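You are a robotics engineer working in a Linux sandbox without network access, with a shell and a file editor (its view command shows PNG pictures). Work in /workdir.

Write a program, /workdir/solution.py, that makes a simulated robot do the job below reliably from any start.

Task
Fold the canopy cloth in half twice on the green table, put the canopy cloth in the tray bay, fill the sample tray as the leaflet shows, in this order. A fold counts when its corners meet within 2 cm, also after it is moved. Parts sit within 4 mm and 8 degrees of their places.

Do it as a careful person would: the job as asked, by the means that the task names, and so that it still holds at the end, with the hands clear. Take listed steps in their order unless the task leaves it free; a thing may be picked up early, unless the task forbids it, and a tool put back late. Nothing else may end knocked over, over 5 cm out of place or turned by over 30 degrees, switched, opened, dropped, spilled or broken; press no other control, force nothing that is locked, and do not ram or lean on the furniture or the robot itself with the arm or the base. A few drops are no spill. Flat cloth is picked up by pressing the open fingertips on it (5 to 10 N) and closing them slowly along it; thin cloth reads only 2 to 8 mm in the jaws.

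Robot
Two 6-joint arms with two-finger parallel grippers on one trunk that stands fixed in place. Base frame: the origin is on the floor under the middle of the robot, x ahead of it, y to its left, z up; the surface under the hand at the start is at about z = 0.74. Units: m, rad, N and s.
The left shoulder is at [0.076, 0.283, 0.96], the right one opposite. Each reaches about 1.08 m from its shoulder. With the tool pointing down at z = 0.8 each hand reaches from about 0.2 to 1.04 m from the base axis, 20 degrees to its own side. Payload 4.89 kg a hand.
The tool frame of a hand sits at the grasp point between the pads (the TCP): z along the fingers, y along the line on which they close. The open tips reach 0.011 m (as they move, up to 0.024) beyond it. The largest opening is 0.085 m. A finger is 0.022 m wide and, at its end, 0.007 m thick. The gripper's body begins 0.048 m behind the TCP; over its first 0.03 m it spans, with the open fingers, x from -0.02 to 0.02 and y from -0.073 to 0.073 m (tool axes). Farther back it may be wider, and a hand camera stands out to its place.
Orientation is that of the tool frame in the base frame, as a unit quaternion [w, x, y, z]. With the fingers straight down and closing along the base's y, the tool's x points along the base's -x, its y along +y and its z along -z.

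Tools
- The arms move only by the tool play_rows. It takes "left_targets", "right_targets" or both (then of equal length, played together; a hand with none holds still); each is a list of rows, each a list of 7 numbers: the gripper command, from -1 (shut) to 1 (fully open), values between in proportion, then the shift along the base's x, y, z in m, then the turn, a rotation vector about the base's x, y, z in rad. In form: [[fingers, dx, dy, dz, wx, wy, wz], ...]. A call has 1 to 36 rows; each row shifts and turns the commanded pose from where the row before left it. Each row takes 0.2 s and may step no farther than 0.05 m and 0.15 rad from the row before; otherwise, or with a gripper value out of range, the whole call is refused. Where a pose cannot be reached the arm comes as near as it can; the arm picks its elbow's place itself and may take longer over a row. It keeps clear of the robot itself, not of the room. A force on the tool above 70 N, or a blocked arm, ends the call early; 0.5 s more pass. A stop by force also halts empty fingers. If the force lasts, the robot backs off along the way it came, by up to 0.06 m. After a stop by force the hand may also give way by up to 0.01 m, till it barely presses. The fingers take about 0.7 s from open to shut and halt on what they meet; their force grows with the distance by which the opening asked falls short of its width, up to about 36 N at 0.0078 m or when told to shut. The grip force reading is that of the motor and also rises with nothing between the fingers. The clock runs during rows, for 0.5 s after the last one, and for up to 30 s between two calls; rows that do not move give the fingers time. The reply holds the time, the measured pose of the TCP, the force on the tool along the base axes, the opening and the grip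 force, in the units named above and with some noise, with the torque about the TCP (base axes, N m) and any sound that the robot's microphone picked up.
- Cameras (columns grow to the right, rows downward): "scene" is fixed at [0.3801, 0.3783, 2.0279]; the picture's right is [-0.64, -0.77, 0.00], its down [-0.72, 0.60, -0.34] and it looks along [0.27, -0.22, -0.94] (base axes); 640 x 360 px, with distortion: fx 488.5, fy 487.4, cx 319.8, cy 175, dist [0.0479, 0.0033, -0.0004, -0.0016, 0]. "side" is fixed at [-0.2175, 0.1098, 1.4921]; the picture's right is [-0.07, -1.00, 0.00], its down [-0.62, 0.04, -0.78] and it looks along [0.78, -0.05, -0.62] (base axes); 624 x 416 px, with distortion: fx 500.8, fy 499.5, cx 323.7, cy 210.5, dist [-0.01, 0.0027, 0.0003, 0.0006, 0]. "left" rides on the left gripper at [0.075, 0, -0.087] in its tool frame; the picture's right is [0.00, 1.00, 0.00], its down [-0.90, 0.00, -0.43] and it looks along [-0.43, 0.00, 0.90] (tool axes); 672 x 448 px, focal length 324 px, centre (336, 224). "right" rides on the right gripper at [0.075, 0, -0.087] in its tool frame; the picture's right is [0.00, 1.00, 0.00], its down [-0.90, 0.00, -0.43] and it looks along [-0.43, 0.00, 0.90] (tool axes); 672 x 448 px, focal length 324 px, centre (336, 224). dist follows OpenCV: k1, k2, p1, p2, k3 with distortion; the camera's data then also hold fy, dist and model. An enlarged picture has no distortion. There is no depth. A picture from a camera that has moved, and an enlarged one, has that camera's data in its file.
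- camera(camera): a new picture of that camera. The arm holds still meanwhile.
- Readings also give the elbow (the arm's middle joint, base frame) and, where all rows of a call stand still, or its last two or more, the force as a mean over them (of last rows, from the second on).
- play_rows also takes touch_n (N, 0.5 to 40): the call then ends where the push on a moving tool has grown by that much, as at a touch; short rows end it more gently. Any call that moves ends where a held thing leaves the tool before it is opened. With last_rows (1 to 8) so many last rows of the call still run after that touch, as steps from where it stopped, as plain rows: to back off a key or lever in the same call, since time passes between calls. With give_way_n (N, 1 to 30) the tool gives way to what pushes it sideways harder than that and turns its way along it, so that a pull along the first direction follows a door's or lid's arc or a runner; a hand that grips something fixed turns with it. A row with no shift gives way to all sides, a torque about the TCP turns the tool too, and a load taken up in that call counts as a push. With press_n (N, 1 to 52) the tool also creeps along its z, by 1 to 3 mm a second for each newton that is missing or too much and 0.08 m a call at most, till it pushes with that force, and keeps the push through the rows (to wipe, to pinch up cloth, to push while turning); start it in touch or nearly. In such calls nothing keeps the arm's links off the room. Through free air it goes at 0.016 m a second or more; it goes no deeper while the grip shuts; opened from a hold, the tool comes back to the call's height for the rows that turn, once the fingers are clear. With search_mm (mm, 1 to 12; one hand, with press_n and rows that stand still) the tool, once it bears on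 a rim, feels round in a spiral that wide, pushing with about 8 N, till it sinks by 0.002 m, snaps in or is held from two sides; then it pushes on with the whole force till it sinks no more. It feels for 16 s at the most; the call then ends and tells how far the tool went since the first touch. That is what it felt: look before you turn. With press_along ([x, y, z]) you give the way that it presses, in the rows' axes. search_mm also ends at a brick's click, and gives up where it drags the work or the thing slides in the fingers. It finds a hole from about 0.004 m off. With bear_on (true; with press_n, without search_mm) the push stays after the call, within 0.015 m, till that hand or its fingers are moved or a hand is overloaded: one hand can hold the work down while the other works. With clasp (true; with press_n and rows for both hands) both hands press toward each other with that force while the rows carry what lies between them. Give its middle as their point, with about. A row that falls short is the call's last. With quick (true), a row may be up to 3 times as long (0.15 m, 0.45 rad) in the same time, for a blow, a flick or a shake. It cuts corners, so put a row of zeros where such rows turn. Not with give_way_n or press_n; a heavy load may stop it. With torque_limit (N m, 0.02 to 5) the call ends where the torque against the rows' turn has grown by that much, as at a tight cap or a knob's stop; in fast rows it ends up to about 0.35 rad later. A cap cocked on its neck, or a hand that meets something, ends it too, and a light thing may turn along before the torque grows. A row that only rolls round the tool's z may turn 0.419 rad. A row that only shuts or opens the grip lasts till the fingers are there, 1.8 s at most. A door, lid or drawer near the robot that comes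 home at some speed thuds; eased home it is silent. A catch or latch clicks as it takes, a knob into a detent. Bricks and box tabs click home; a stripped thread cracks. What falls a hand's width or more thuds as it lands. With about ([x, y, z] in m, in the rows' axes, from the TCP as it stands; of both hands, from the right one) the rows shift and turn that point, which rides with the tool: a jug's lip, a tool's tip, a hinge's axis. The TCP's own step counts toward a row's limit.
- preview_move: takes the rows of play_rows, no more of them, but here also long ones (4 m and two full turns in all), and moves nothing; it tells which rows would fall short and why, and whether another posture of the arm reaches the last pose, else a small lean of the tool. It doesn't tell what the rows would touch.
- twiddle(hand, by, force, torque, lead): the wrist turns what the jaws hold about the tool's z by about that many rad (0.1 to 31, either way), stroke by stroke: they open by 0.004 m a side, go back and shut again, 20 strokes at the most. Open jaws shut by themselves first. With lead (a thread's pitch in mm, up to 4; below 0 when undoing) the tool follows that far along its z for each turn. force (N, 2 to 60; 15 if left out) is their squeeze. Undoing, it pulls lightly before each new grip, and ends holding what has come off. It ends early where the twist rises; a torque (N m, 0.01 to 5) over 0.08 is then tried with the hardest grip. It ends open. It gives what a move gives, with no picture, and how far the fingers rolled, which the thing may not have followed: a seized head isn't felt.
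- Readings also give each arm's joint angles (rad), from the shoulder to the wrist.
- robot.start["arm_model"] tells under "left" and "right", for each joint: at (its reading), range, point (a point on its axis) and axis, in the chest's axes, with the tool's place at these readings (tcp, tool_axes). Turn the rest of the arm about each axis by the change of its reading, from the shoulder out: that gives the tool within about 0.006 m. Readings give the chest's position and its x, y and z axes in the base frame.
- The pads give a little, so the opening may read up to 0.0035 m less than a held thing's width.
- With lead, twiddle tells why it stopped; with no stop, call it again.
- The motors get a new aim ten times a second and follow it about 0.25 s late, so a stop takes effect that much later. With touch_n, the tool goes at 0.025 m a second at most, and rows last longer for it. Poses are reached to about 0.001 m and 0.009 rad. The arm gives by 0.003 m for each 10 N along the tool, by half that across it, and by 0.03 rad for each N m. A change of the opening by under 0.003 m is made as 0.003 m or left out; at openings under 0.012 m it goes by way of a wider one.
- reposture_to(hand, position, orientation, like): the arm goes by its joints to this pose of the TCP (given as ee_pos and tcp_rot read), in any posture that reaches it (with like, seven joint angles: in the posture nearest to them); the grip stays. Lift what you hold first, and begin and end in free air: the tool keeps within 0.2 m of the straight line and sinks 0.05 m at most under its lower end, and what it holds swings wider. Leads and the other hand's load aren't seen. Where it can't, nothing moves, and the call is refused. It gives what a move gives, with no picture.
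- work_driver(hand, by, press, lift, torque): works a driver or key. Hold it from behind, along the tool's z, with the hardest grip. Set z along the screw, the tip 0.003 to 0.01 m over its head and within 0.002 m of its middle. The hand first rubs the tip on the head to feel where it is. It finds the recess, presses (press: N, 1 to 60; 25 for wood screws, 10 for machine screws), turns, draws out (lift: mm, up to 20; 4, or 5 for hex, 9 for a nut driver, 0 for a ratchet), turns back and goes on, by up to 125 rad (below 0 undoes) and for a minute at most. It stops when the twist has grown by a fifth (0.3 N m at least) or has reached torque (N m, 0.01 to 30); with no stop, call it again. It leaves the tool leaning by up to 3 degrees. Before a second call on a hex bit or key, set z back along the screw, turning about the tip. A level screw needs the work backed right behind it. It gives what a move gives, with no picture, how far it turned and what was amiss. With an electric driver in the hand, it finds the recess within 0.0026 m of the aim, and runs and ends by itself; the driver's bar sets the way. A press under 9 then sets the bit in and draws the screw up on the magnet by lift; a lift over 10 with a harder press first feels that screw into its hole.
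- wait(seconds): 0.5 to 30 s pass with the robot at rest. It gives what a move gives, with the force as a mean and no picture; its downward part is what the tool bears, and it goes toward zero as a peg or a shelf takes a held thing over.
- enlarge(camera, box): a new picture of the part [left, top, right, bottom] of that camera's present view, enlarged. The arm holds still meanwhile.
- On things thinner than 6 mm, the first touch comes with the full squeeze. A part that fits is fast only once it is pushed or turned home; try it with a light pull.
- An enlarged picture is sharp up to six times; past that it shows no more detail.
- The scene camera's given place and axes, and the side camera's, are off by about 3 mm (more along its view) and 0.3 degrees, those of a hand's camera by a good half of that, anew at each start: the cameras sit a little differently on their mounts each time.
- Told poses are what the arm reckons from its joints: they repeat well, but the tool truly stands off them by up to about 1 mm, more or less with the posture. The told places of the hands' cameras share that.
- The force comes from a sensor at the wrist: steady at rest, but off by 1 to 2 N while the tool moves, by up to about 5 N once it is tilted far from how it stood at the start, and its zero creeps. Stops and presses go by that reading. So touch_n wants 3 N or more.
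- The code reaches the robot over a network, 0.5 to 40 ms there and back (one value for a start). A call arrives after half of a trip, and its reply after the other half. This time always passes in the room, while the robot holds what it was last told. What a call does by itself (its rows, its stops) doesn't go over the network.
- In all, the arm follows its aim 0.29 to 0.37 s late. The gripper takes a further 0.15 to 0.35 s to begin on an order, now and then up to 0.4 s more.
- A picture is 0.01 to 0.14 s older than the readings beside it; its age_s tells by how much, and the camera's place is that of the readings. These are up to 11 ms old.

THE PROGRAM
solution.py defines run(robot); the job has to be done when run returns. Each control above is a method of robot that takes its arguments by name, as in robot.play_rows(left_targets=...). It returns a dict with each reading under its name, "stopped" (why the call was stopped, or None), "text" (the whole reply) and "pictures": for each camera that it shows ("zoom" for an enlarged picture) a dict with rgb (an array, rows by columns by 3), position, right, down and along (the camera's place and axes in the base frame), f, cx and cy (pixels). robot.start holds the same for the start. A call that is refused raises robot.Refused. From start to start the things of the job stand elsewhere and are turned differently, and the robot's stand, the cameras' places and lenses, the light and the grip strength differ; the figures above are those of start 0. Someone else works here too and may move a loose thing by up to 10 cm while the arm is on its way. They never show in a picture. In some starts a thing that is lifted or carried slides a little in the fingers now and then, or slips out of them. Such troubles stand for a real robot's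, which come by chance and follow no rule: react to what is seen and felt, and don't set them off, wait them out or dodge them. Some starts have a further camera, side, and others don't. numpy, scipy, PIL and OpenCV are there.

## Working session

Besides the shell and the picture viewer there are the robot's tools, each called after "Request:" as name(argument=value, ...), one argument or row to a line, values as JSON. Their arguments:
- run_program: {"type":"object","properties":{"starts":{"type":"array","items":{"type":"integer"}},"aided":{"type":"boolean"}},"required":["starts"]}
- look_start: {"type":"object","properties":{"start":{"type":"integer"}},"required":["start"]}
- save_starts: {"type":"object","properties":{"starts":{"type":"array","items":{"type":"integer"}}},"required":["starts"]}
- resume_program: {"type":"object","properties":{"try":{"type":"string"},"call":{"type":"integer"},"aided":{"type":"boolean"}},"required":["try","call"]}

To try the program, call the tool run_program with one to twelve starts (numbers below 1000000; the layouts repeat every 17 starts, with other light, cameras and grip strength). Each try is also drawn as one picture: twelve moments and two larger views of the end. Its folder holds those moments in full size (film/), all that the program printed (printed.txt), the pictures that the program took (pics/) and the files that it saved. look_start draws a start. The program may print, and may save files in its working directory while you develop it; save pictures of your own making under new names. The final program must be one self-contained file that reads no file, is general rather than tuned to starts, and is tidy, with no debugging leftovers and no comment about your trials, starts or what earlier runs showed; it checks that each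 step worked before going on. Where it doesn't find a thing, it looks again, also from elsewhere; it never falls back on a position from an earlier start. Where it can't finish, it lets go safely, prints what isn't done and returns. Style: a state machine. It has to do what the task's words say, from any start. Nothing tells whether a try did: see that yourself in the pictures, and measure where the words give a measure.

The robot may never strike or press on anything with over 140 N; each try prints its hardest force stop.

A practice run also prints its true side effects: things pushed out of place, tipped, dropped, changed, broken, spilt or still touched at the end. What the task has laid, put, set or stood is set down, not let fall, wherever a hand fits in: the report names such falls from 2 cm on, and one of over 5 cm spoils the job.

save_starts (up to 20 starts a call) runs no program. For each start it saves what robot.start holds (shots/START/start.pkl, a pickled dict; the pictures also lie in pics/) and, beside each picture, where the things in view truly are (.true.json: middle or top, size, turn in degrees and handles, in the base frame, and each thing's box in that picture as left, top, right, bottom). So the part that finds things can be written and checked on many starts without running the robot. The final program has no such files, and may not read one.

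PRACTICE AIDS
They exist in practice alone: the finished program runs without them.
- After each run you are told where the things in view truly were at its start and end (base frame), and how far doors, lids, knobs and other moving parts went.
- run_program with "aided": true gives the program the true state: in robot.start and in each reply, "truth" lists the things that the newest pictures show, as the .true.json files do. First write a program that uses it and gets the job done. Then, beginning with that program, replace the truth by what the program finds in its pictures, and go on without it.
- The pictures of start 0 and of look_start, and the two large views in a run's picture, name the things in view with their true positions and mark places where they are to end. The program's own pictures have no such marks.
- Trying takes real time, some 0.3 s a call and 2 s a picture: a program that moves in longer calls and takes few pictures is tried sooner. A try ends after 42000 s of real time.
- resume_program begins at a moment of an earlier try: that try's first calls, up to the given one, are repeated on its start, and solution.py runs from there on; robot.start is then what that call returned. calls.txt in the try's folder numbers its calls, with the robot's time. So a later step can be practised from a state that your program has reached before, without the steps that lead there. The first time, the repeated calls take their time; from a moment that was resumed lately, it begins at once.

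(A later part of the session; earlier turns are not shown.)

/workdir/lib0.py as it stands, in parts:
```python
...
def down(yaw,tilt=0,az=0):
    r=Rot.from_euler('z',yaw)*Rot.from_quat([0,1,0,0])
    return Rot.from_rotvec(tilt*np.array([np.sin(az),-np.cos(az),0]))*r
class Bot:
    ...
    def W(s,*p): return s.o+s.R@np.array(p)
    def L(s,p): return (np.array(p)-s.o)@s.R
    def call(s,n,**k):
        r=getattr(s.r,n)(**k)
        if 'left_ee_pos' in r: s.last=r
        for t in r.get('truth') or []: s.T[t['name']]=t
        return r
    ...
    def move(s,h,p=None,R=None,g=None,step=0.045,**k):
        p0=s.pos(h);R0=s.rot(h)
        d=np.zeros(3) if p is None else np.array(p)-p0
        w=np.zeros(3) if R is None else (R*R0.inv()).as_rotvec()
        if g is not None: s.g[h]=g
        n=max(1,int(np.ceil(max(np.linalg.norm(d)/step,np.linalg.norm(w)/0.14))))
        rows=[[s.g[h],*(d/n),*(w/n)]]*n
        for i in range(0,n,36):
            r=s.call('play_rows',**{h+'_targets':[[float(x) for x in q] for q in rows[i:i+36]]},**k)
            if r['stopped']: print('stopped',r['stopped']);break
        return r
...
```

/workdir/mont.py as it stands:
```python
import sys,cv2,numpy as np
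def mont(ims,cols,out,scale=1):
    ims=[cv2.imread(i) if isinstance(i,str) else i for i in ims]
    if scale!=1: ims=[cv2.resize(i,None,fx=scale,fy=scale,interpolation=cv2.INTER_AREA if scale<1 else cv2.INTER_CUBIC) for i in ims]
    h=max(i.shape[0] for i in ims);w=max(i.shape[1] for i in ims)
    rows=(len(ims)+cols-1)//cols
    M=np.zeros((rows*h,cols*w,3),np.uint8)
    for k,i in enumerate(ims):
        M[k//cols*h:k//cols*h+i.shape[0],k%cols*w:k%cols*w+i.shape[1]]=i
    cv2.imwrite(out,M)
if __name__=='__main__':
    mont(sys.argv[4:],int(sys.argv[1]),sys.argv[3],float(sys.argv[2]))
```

View /workdir/tmp/a.png

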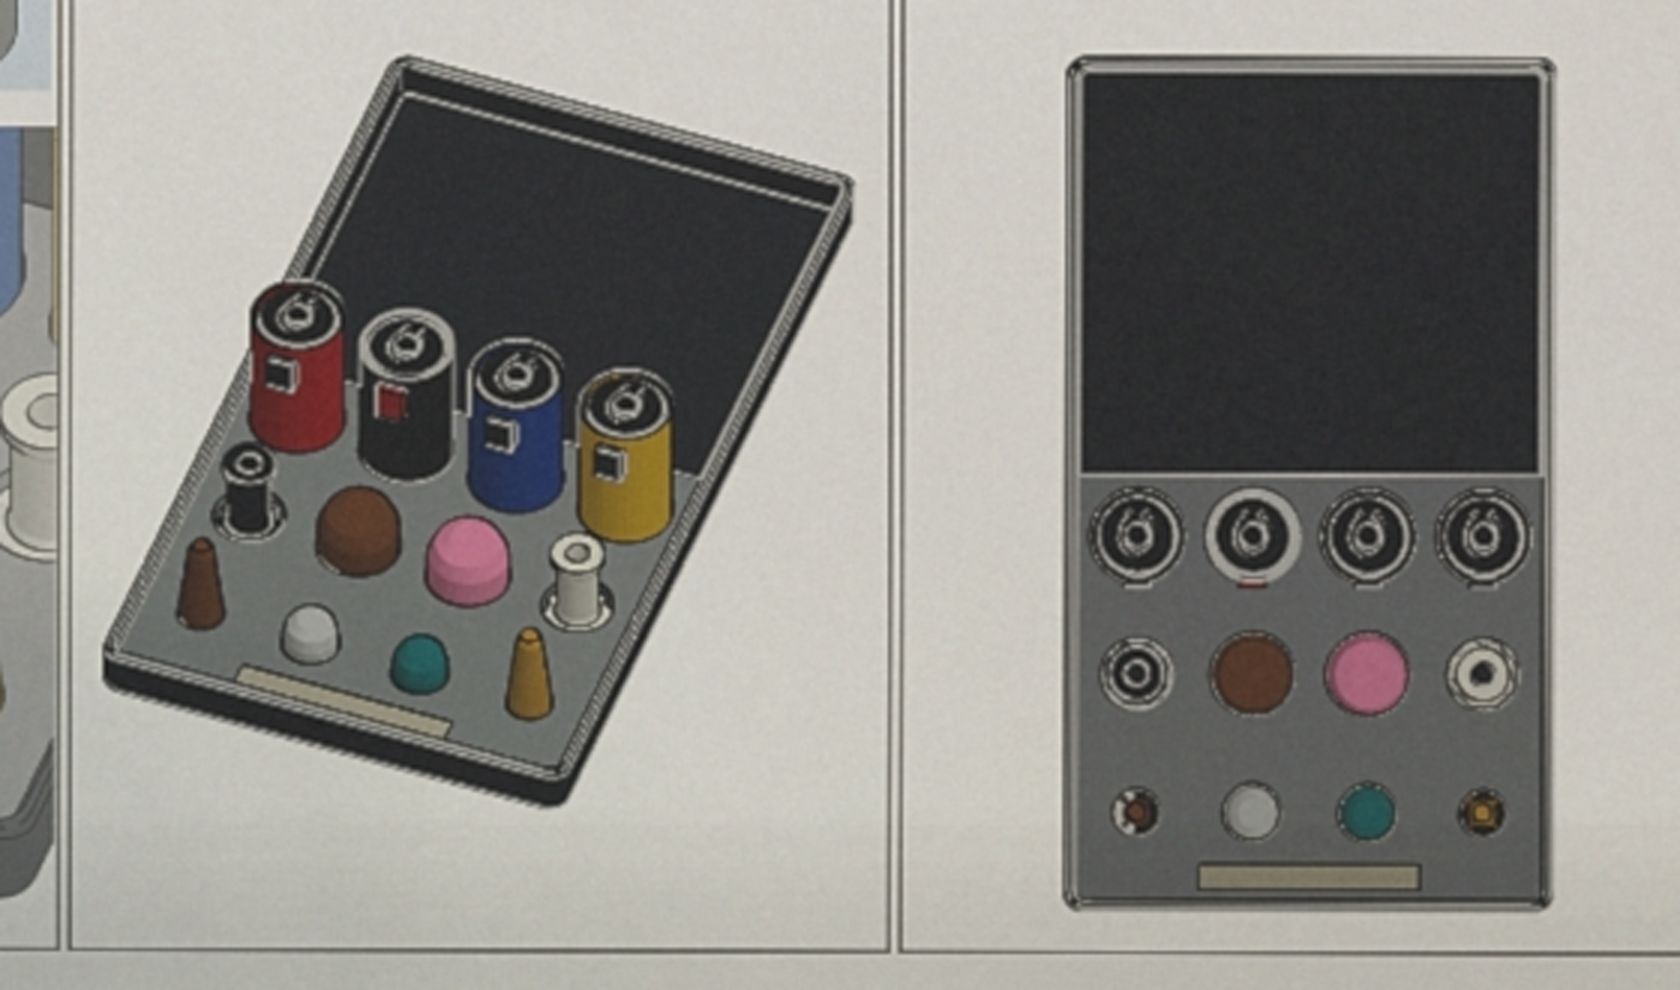

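```bash
cd /workdir; cat >> lib0.py <<'E'
    def grip(s,w): return float(np.clip(w/0.085*2-1,-1,1))
    def rep(s,h,tag=''):
        r=s.last
        print(tag,'t',r['time'],h,s.L(r[h+'_ee_pos']),'F',r[h+'_contact_force'],'w',r[h+'_width'],'gf',r[h+'_grip_force'],r['stopped'],[l for l in r['text'].split('\n') if not l.startswith(('time','left_','right_','chest','left joints','right joints'))])
    def cl(s):
        p=s.call('camera',camera='scene')['pictures']['scene']
        c=s.T['canopy cloth'];print('   cloth',s.L(c['own_corners']).round(3).tolist(),c['lies_open'],c['top_z'],{k:v for k,v in c.items() if k not in('own_corners','lies_open','top_z','corners','centre','name')})
        return p
    def pinch(s,h,p,R,w=0.035,press=7):
        ax=R.apply([0,0,1])
        s.move(h,p+[0,0,0.08],R,g=s.grip(w))
        s.move(h,p+[0,0,0.032],R);s.rep(h,'above')
        s.move(h,p+[0,0,0.01],R,touch_n=4);s.rep(h,'touch')
        gs=np.linspace(s.g[h],-1,10)
        s.call('play_rows',**{h+'_targets':[[float(g),0,0,0,0,0,0] for g in [gs[0]]*2+list(gs)+[-1]*2]},press_n=press);s.g[h]=-1;s.rep(h,'pinch')
E
cat lib0.py - > solution.py <<'E'
def run(robot):
    b=Bot(robot)
    c=b.T['canopy cloth'];C=np.array(c['own_corners']);m=np.array(c['centre'])
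    d=m-C[0];d[2]=0;d/=np.linalg.norm(d)
    p=C[0]+0.012*d;p[2]=0.74
    yaw=np.arctan2(d[1],d[0])+np.pi/2
    R=down(yaw)
    b.move('left',p+[0,0,0.2],R)
    b.call('camera',camera='left')
    b.pinch('left',p,R)
    b.call('camera',camera='left')
    b.move('left',p+[0,0,0.1],R,step=0.02);b.rep('left')
    b.call('camera',camera='left')
    b.move('left',b.W(-0.1,-0.1,0.48),R,step=0.03);b.rep('left')
    b.call('wait',seconds=1)
    b.cl()
    b.move('right',b.W(0.22,-0.3,0.3),down(0.9,1.1,0.9));b.rep('right')
    b.call('camera',camera='right')
    b.call('camera',camera='side')
    b.move('left',b.W(-0.35,-0.0,0.42),R,step=0.03);b.rep('left')
    b.move('left',b.W(-0.2,-0.1,0.1),R,step=0.02);b.rep('left')
    b.move('left',b.W(0.05,-0.25,0.03),R,step=0.02);b.rep('left')
    b.move('left',g=0);b.move('left',b.W(0.0,-0.25,0.3),down(0))
    b.move('left',b.W(-0.1,-0.2,0.3),down(0),g=1)
    b.call('camera',camera='left')
    b.cl()
E
cat > sheet.py <<'E'
import sys,glob,cv2
from mont import mont
# sheet.py run pattern cols scale [from to]
run=sys.argv[1];pats=sys.argv[2].split(',')
fs=sorted(f for p in pats for f in glob.glob(f'runs/{run}/pics/*{p}*.png'))
if len(sys.argv)>5: fs=[f for f in fs if int(sys.argv[5])<=int(f.split('/')[-1].split('_')[0])<=int(sys.argv[6])]
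ims=[]
for f in fs:
    i=cv2.imread(f);cv2.putText(i,f.split('/')[-1][:-4],(5,25),0,0.9,(0,255,255),2);ims.append(i)
print(len(ims));mont(ims,int(sys.argv[3]),'tmp/a.png',float(sys.argv[4]))
E
```

```text
(no output)
```

Request:
run_program(
  starts=[4],
  aided=true,
)

```text
start 4: the program ran to its end; ended at 38 s after 23 calls; force stops 0; side effects: none; picture: runs/004_start4/film.png
truly, at the start (base frame, m): canopy cloth middle [0.858, 0.254, 0.755], its own corners [[0.74, 0.301, 0.741], [0.836, 0.264, 0.741], [0.899, 0.257, 0.741], [0.844, 0.281, 0.77]], 27% lying open; green table top [0.94, 0.16, 0.74], turned -90.0 degrees; tray bay top [0.914, -0.065, 0.745], turned -90.0 degrees; red sample handle middle [0.857, -0.322, 0.779], turned -37.0 degrees; black sample handle middle [1.063, -0.156, 0.779], turned 148.0 degrees; blue sample handle middle [0.742, -0.381, 0.779], turned 125.0 degrees; yellow sample handle middle [0.929, -0.381, 0.779], turned -118.0 degrees; black sample runner middle [0.982, -0.218, 0.762], turned 32.0 degrees; white sample runner middle [0.78, -0.314, 0.762], turned -169.0 degrees; brown sample knob middle [0.716, -0.231, 0.759], turned -177.0 degrees; pink sample knob middle [0.665, -0.332, 0.759], turned 16.0 degrees; brown sample ferrule middle [1.042, -0.289, 0.767], turned -124.0 degrees; gold sample ferrule middle [0.769, -0.25, 0.767], turned 169.0 degrees; silver sample finial middle [0.663, -0.227, 0.755], turned 139.0 degrees; teal sample finial middle [0.928, -0.304, 0.755], turned -151.0 degrees
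truly, at the end (base frame, m): canopy cloth middle [0.855, 0.255, 0.753], its own corners [[0.732, 0.308, 0.741], [0.833, 0.262, 0.741], [0.899, 0.257, 0.741], [0.85, 0.28, 0.761]], 29% lying open; green table top [0.94, 0.16, 0.74], turned -90.0 degrees; tray bay top [0.914, -0.065, 0.745], turned -90.0 degrees; red sample handle middle [0.857, -0.322, 0.779], turned -37.0 degrees; black sample handle middle [1.063, -0.156, 0.779], turned 148.0 degrees; blue sample handle middle [0.742, -0.381, 0.779], turned 125.0 degrees; yellow sample handle middle [0.929, -0.381, 0.779], turned -118.0 degrees; black sample runner middle [0.982, -0.218, 0.762], turned 32.0 degrees; white sample runner middle [0.78, -0.314, 0.762], turned -169.0 degrees; brown sample knob middle [0.716, -0.231, 0.759], turned -177.0 degrees; pink sample knob middle [0.665, -0.332, 0.759], turned 16.0 degrees; brown sample ferrule middle [1.042, -0.289, 0.767], turned -124.0 degrees; gold sample ferrule middle [0.769, -0.25, 0.767], turned 169.0 degrees; silver sample finial middle [0.663, -0.227, 0.755], turned 139.0 degrees; teal sample finial middle [0.928, -0.304, 0.755], turned -151.0 degrees; sample tray middle [0.822, -0.065, 0.752], turned -90.0 degrees
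above t 5.3 left [-0.1364 -0.1888  0.0321] F [0.2, -0.7, 0.7] w 0.0353 gf 0.0 None []
stopped stopped in row 1 (left hand): the force on the tool changed by as much as was asked; the commanded pose now lies on the row's line, as far along as the tool got
touch t 6.5 left [-0.1365 -0.1883  0.0251] F [-0.3, -0.6, 1.4] w 0.0353 gf 0.1 stopped in row 1 (left hand): the force on the tool changed by as much as was asked; the commanded pose now lies on the row's line, as far along as the tool got ["stopped in row 1 (left hand): the force on the tool changed by as much as was asked; the commanded pose now lies on the row's line, as far along as the tool got"]
pinch t 14.9 left [-0.1365 -0.1879  0.0258] F [0.8, -1.5, 8.5] w 0.0 gf 1.1 None []
 t 16.3 left [-0.1366 -0.19    0.0961] F [-0.3, 0.1, -0.2] w 0.0 gf 0.0 None []
 t 19.5 left [-0.1037 -0.1105  0.4393] F [0.5, 0.0, -0.8] w 0.0 gf 0.4 None ['left hand out of reach, approached as far as the arm can: row 13 (row 13: joint 3 at its end (1 is at the shoulder); short by 0.014 m and 0.0 rad)']
   cloth [[-0.148, -0.208, 0.001], [-0.102, -0.107, 0.001], [-0.097, -0.041, 0.001], [-0.12, -0.09, 0.021]] 0.29 0.783 {}
 t 23.6 right [ 0.2199 -0.3003  0.3001] F [-1.7, 2.6, 0.6] w 0.0851 gf 0.0 None []
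 t 24.7 left [-0.1295 -0.1007  0.4355] F [0.2, -0.5, -0.2] w 0.0 gf 0.4 None ['left hand out of reach, approached as far as the arm can: row 2 (row 2: joint 3 at its end (1 is at the shoulder); short by 0.028 m and 0.0 rad)']
 t 28.9 left [-0.1997 -0.1016  0.1014] F [-0.3, -0.4, 1.0] w 0.0 gf 0.2 None []
 t 32.5 left [ 0.0499 -0.2498  0.0293] F [0.4, 0.1, 0.5] w 0.0 gf 0.1 None []
   cloth [[-0.148, -0.208, 0.001], [-0.102, -0.107, 0.001], [-0.097, -0.041, 0.001], [-0.12, -0.09, 0.021]] 0.29 0.783 {}
```

```bash
cd /workdir; python3 sheet.py 004_start4 _ 3 0.9 1 999
```

```text
8
```

View /workdir/tmp/a.png

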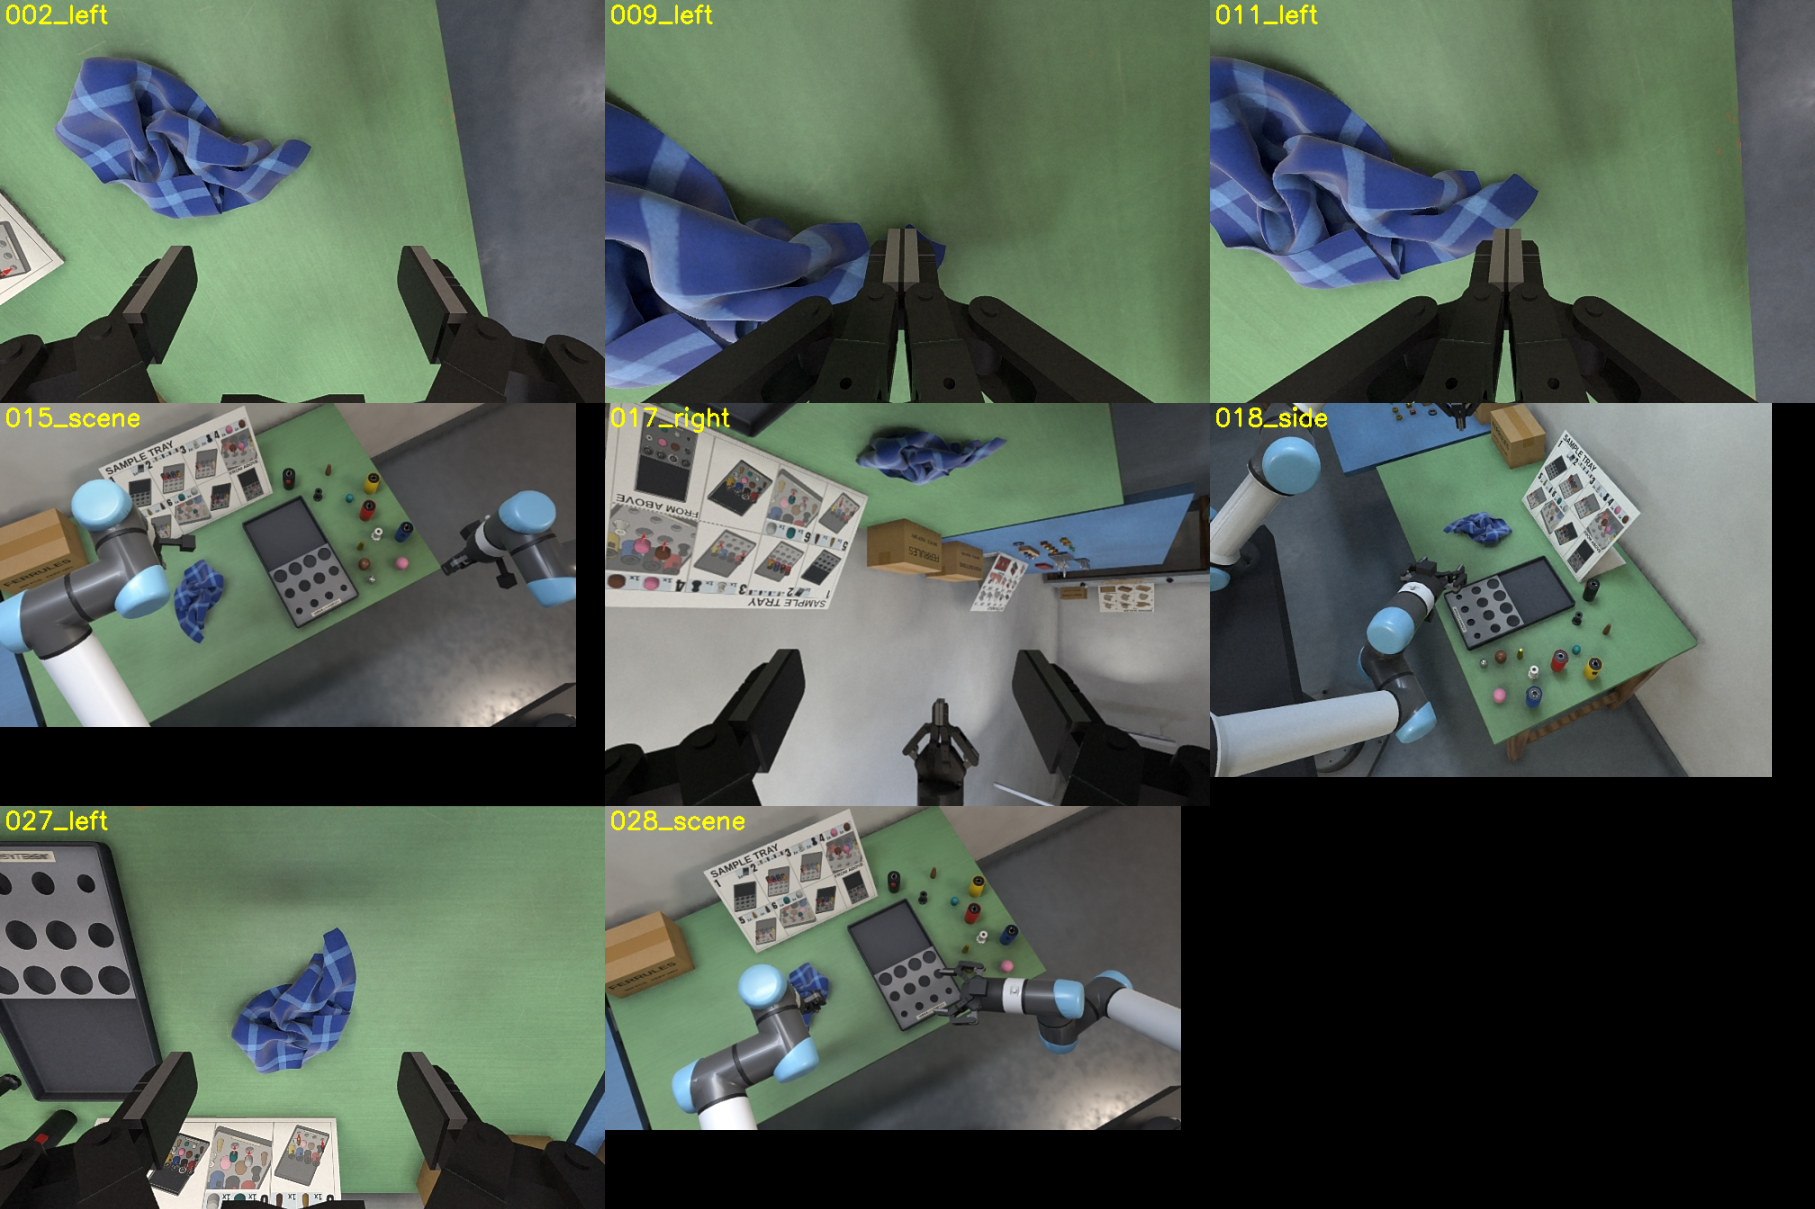

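```bash
cd /workdir; cat lib0.py - > solution.py <<'E'
def run(robot):
    b=Bot(robot)
    c=b.T['canopy cloth'];C=np.array(c['own_corners']);m=np.array(c['centre'])
    k=np.argmax(np.linalg.norm((C-m)[:,:2],axis=1)-0.2*C[:,0])
    d=m-C[k];d[2]=0;d/=np.linalg.norm(d)
    p=C[k]+0.035*d;p[2]=0.74
    yaw=(np.arctan2(d[1],d[0])+np.pi)%np.pi-np.pi/2
    R=down(yaw)
    b.move('left',p+[0,0,0.12],R)
    b.call('camera',camera='left')
    b.pinch('left',p,R,w=0.045)
    b.move('left',p+[0,0,0.1],R,step=0.02);b.rep('left')
    b.call('camera',camera='left')
    b.move('left',b.W(-0.05,-0.2,0.45),down(0,0.5,0),step=0.03);b.rep('left')
    b.call('wait',seconds=1)
    b.cl()
    b.call('camera',camera='side')
    b.move('left',b.W(-0.3,-0.05,0.42),down(0,0.9,0),step=0.03);b.rep('left')
    b.move('left',b.W(-0.15,-0.15,0.1),down(0,0.4,0),step=0.02);b.rep('left')
    b.move('left',b.W(0.05,-0.25,0.03),down(0),step=0.02);b.rep('left')
    b.move('left',g=0);b.move('left',b.W(0.0,-0.25,0.3),down(0))
    b.move('left',b.W(-0.1,-0.2,0.3),down(0,0.2,0),g=1)
    b.call('camera',camera='left')
    b.cl()
E
sed -i "s/r\['stopped'\],\[l for l in r\['text'\].split('\\\\n') if not l.startswith((/[l[:90] for l in r['text'].split('\\\\n') if not l.startswith((/; s/if r\['stopped'\]: print('stopped',r\['stopped'\]);break/if r['stopped']: break/" lib0.py solution.py
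```

```text
(no output)
```

Request:
run_program(
  starts=[4,13,14],
  aided=true,
)

```text
start 4: the program ran to its end; ended at 38 s after 20 calls; force stops 0; side effects: none; picture: runs/005_start4/film.png
truly, at the start (base frame, m): canopy cloth middle [0.858, 0.254, 0.755], its own corners [[0.74, 0.301, 0.741], [0.836, 0.264, 0.741], [0.899, 0.257, 0.741], [0.844, 0.281, 0.77]], 27% lying open; green table top [0.94, 0.16, 0.74], turned -90.0 degrees; tray bay top [0.914, -0.065, 0.745], turned -90.0 degrees; red sample handle middle [0.857, -0.322, 0.779], turned -37.0 degrees; black sample handle middle [1.063, -0.156, 0.779], turned 148.0 degrees; blue sample handle middle [0.742, -0.381, 0.779], turned 125.0 degrees; yellow sample handle middle [0.929, -0.381, 0.779], turned -118.0 degrees; black sample runner middle [0.982, -0.218, 0.762], turned 32.0 degrees; white sample runner middle [0.78, -0.314, 0.762], turned -169.0 degrees; brown sample knob middle [0.716, -0.231, 0.759], turned -177.0 degrees; pink sample knob middle [0.665, -0.332, 0.759], turned 16.0 degrees; brown sample ferrule middle [1.042, -0.289, 0.767], turned -124.0 degrees; gold sample ferrule middle [0.769, -0.25, 0.767], turned 169.0 degrees; silver sample finial middle [0.663, -0.227, 0.755], turned 139.0 degrees; teal sample finial middle [0.928, -0.304, 0.755], turned -151.0 degrees
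truly, at the end (base frame, m): canopy cloth middle [0.731, 0.192, 0.751], its own corners [[0.694, 0.138, 0.758], [0.794, 0.2, 0.752], [0.815, 0.278, 0.741], [0.807, 0.253, 0.753]], 29% lying open; green table top [0.94, 0.16, 0.74], turned -90.0 degrees; tray bay top [0.914, -0.065, 0.745], turned -90.0 degrees; red sample handle middle [0.857, -0.322, 0.779], turned -37.0 degrees; black sample handle middle [1.063, -0.156, 0.779], turned 148.0 degrees; blue sample handle middle [0.742, -0.381, 0.779], turned 125.0 degrees; yellow sample handle middle [0.929, -0.381, 0.779], turned -118.0 degrees; black sample runner middle [0.982, -0.218, 0.762], turned 32.0 degrees; white sample runner middle [0.78, -0.314, 0.762], turned -169.0 degrees; brown sample knob middle [0.716, -0.231, 0.759], turned -177.0 degrees; pink sample knob middle [0.665, -0.332, 0.759], turned 16.0 degrees; brown sample ferrule middle [1.042, -0.289, 0.767], turned -124.0 degrees; gold sample ferrule middle [0.769, -0.25, 0.767], turned 169.0 degrees; silver sample finial middle [0.663, -0.227, 0.755], turned 139.0 degrees; teal sample finial middle [0.928, -0.304, 0.755], turned -151.0 degrees; sample tray middle [0.822, -0.065, 0.752], turned -90.0 degrees
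above t 5.1 left [-0.1278 -0.1672  0.0317] F [0.3, -0.3, 0.8] w 0.0452 gf 0.0 []
touch t 6.3 left [-0.128  -0.1666  0.0246] F [0.0, -0.5, 1.7] w 0.0452 gf 0.5 ['stopped in row 1 (left hand): the force on the tool changed by as much as was asked; the c']
pinch t 16.7 left [-0.1277 -0.1667  0.0265] F [-1.3, -0.5, 7.0] w 0.0043 gf 3.9 []
 t 18.1 left [-0.1285 -0.1683  0.0967] F [0.5, -0.6, 0.2] w 0.0023 gf 23.2 []
 t 21.3 left [-0.05   -0.1991  0.4499] F [0.2, -0.4, 1.0] w 0.0023 gf 23.8 []
   cloth [[-0.061, -0.178, 0.417], [-0.078, -0.122, 0.292], [-0.015, -0.194, 0.126], [-0.045, -0.115, 0.249]] 0.1 1.202 {}
 t 25.5 left [-0.2996 -0.0506  0.4205] F [-0.3, -0.7, 0.2] w 0.0023 gf 23.7 []
 t 29.9 left [-0.1501 -0.1496  0.0989] F [-0.1, 0.3, 0.7] w 0.0023 gf 23.6 []
 t 32.9 left [ 0.0504 -0.2496  0.0311] F [0.7, 0.2, 1.6] w 0.0023 gf 24.1 []
   cloth [[0.022, -0.246, 0.018], [-0.04, -0.146, 0.012], [-0.118, -0.125, 0.001], [-0.093, -0.133, 0.013]] 0.29 0.787 {}

start 13: the program ran to its end; ended at 32 s after 20 calls; force stops 0; side effects: none; picture: runs/005_start13/film.png
truly, at the start (base frame, m): canopy cloth middle [0.786, 0.164, 0.755], its own corners [[0.693, 0.246, 0.75], [0.749, 0.184, 0.741], [0.86, 0.074, 0.741], [0.874, 0.23, 0.741]], 30% lying open; green table top [0.94, 0.11, 0.74], turned -90.0 degrees; tray bay top [0.914, -0.115, 0.745], turned -90.0 degrees; red sample handle middle [1.101, -0.28, 0.779], turned 7.0 degrees; black sample handle middle [0.761, -0.376, 0.779], turned -84.0 degrees; blue sample handle middle [0.839, -0.284, 0.779], turned -156.0 degrees; yellow sample handle middle [0.946, -0.316, 0.779], turned 156.0 degrees; black sample runner middle [0.92, -0.416, 0.762], turned 129.0 degrees; white sample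 runner middle [0.64, -0.269, 0.762], turned 38.0 degrees; brown sample knob middle [0.647, -0.419, 0.759], turned 22.0 degrees; pink sample knob middle [1.031, -0.316, 0.759], turned 139.0 degrees; brown sample ferrule middle [0.866, -0.45, 0.767], turned -27.0 degrees; gold sample ferrule middle [0.767, -0.454, 0.767], turned 173.0 degrees; silver sample finial middle [0.703, -0.287, 0.755], turned 145.0 degrees; teal sample finial middle [0.848, -0.367, 0.755], turned 15.0 degrees; sample tray middle [0.822, -0.115, 0.752], turned -90.0 degrees
truly, at the end (base frame, m): canopy cloth middle [0.728, 0.156, 0.749], its own corners [[0.685, 0.092, 0.753], [0.749, 0.194, 0.759], [0.817, 0.279, 0.741], [0.684, 0.22, 0.753]], 32% lying open; green table top [0.94, 0.11, 0.74], turned -90.0 degrees; tray bay top [0.914, -0.115, 0.745], turned -90.0 degrees; red sample handle middle [1.101, -0.28, 0.779], turned 7.0 degrees; black sample handle middle [0.761, -0.376, 0.779], turned -84.0 degrees; blue sample handle middle [0.839, -0.284, 0.779], turned -156.0 degrees; yellow sample handle middle [0.946, -0.316, 0.779], turned 156.0 degrees; black sample runner middle [0.92, -0.416, 0.762], turned 129.0 degrees; white sample runner middle [0.64, -0.269, 0.762], turned 38.0 degrees; brown sample knob middle [0.647, -0.419, 0.759], turned 22.0 degrees; pink sample knob middle [1.031, -0.316, 0.759], turned 139.0 degrees; brown sample ferrule middle [0.866, -0.45, 0.767], turned -27.0 degrees; gold sample ferrule middle [0.767, -0.454, 0.767], turned 173.0 degrees; silver sample finial middle [0.703, -0.287, 0.755], turned 145.0 degrees; teal sample finial middle [0.848, -0.367, 0.755], turned 15.0 degrees; sample tray middle [0.822, -0.115, 0.752], turned -90.0 degrees
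above t 4.8 left [-0.1124 -0.2204  0.0318] F [-0.3, -0.3, 0.3] w 0.0452 gf 0.0 []
touch t 6.0 left [-0.1123 -0.2199  0.0253] F [-0.6, -0.2, 2.0] w 0.0452 gf 0.0 ['stopped in row 1 (left hand): the force on the tool changed by as much as was asked; the c']
pinch t 10.1 left [-0.1127 -0.2198  0.0274] F [-0.6, 0.0, 7.4] w 0.0077 gf 18.6 []
 t 11.6 left [-0.1125 -0.2214  0.096 ] F [-0.1, -0.4, -0.4] w 0.0044 gf 7.9 []
 t 14.9 left [-0.0505 -0.2003  0.4502] F [-0.4, 0.1, -1.2] w 0.0041 gf 8.1 []
   cloth [[-0.062, -0.182, 0.423], [-0.049, -0.176, 0.276], [-0.015, -0.2, 0.122], [-0.118, -0.16, 0.272]] 0.1 1.189 {}
 t 19.3 left [-0.2997 -0.0504  0.4203] F [-1.8, -0.9, -1.7] w 0.0041 gf 7.7 []
 t 23.8 left [-0.1493 -0.1495  0.099 ] F [-0.5, -0.7, -0.5] w 0.0041 gf 7.3 []
 t 26.8 left [ 0.0504 -0.2498  0.0326] F [0.7, 0.8, 3.0] w 0.0044 gf 8.7 []
   cloth [[0.018, -0.255, 0.013], [-0.084, -0.191, 0.019], [-0.169, -0.123, 0.001], [-0.11, -0.256, 0.013]] 0.32 0.776 {}

start 14: the program ran to its end; ended at 38 s after 20 calls; force stops 0; side effects: none; picture: runs/005_start14/film.png
truly, at the start (base frame, m): canopy cloth middle [0.855, 0.323, 0.757], its own corners [[0.837, 0.448, 0.749], [0.862, 0.363, 0.741], [0.87, 0.272, 0.74], [0.867, 0.35, 0.76]], 27% lying open; green table top [0.919, 0.156, 0.74], turned -135.0 degrees; tray bay top [0.742, 0.015, 0.745], turned -135.0 degrees; red sample handle middle [0.693, -0.318, 0.779], turned -78.0 degrees; black sample handle middle [0.533, -0.115, 0.779], turned 53.0 degrees; blue sample handle middle [0.562, -0.016, 0.779], turned 55.0 degrees; yellow sample handle middle [0.758, -0.183, 0.779], turned -113.0 degrees; black sample runner middle [0.356, -0.057, 0.762], turned -93.0 degrees; white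 sample runner middle [0.473, 0.028, 0.762], turned -132.0 degrees; brown sample knob middle [0.565, -0.179, 0.759], turned 141.0 degrees; pink sample knob middle [0.453, -0.035, 0.759], turned 64.0 degrees; brown sample ferrule middle [0.75, -0.262, 0.767], turned 175.0 degrees; gold sample ferrule middle [0.354, 0.02, 0.767], turned -73.0 degrees; silver sample finial middle [0.663, -0.162, 0.755], turned -125.0 degrees; teal sample finial middle [0.427, 0.073, 0.755], turned -88.0 degrees; sample tray middle [0.677, 0.08, 0.752], turned -135.0 degrees
truly, at the end (base frame, m): canopy cloth middle [0.877, 0.336, 0.746], its own corners [[0.686, 0.324, 0.745], [0.952, 0.369, 0.761], [1.035, 0.424, 0.741], [0.918, 0.362, 0.758]], 34% lying open; green table top [0.919, 0.156, 0.74], turned -135.0 degrees; tray bay top [0.742, 0.015, 0.745], turned -135.0 degrees; red sample handle middle [0.693, -0.318, 0.779], turned -78.0 degrees; black sample handle middle [0.533, -0.115, 0.779], turned 53.0 degrees; blue sample handle middle [0.562, -0.016, 0.779], turned 55.0 degrees; yellow sample handle middle [0.758, -0.183, 0.779], turned -113.0 degrees; black sample runner middle [0.356, -0.057, 0.762], turned -93.0 degrees; white sample runner middle [0.473, 0.028, 0.762], turned -132.0 degrees; brown sample knob middle [0.565, -0.179, 0.759], turned 141.0 degrees; pink sample knob middle [0.453, -0.035, 0.759], turned 64.0 degrees; brown sample ferrule middle [0.75, -0.262, 0.767], turned 175.0 degrees; gold sample ferrule middle [0.354, 0.02, 0.767], turned -73.0 degrees; silver sample finial middle [0.663, -0.162, 0.755], turned -125.0 degrees; teal sample finial middle [0.427, 0.073, 0.755], turned -88.0 degrees; sample tray middle [0.677, 0.08, 0.752], turned -135.0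 degrees
above t 5.3 left [-0.1275 -0.2362  0.0326] F [0.3, 0.0, 0.1] w 0.0452 gf 0.0 []
touch t 6.6 left [-0.1276 -0.2357  0.0248] F [0.0, 0.0, 1.9] w 0.0452 gf 0.1 ['stopped in row 1 (left hand): the force on the tool changed by as much as was asked; the c']
pinch t 15.7 left [-0.1279 -0.2355  0.0262] F [-0.3, 0.3, 6.5] w 0.002 gf 8.1 []
 t 17.2 left [-0.1271 -0.237   0.096 ] F [0.3, 0.4, -0.5] w 0.002 gf 8.4 []
 t 20.5 left [-0.0503 -0.2005  0.4498] F [0.2, 0.7, -0.4] w 0.002 gf 7.5 []
   cloth [[-0.063, -0.213, 0.41], [-0.11, -0.184, 0.228], [-0.04, -0.197, 0.109], [-0.115, -0.189, 0.257]] 0.08 1.196 {}
 t 25.1 left [-0.2985 -0.0515  0.4199] F [0.3, 0.6, 0.0] w 0.002 gf 7.9 []
 t 29.6 left [-0.1508 -0.1482  0.1001] F [-0.5, 0.5, 0.2] w 0.002 gf 8.0 []
 t 32.6 left [ 0.0498 -0.2496  0.0317] F [0.5, 0.3, 0.2] w 0.002 gf 7.9 []
   cloth [[0.046, -0.284, 0.005], [-0.174, -0.127, 0.021], [-0.272, -0.107, 0.001], [-0.145, -0.146, 0.018]] 0.34 0.769 {}
```

```bash
cd /workdir; python3 sheet.py '005_start*' left,side 4 0.7 1 999
```

```text
12
```

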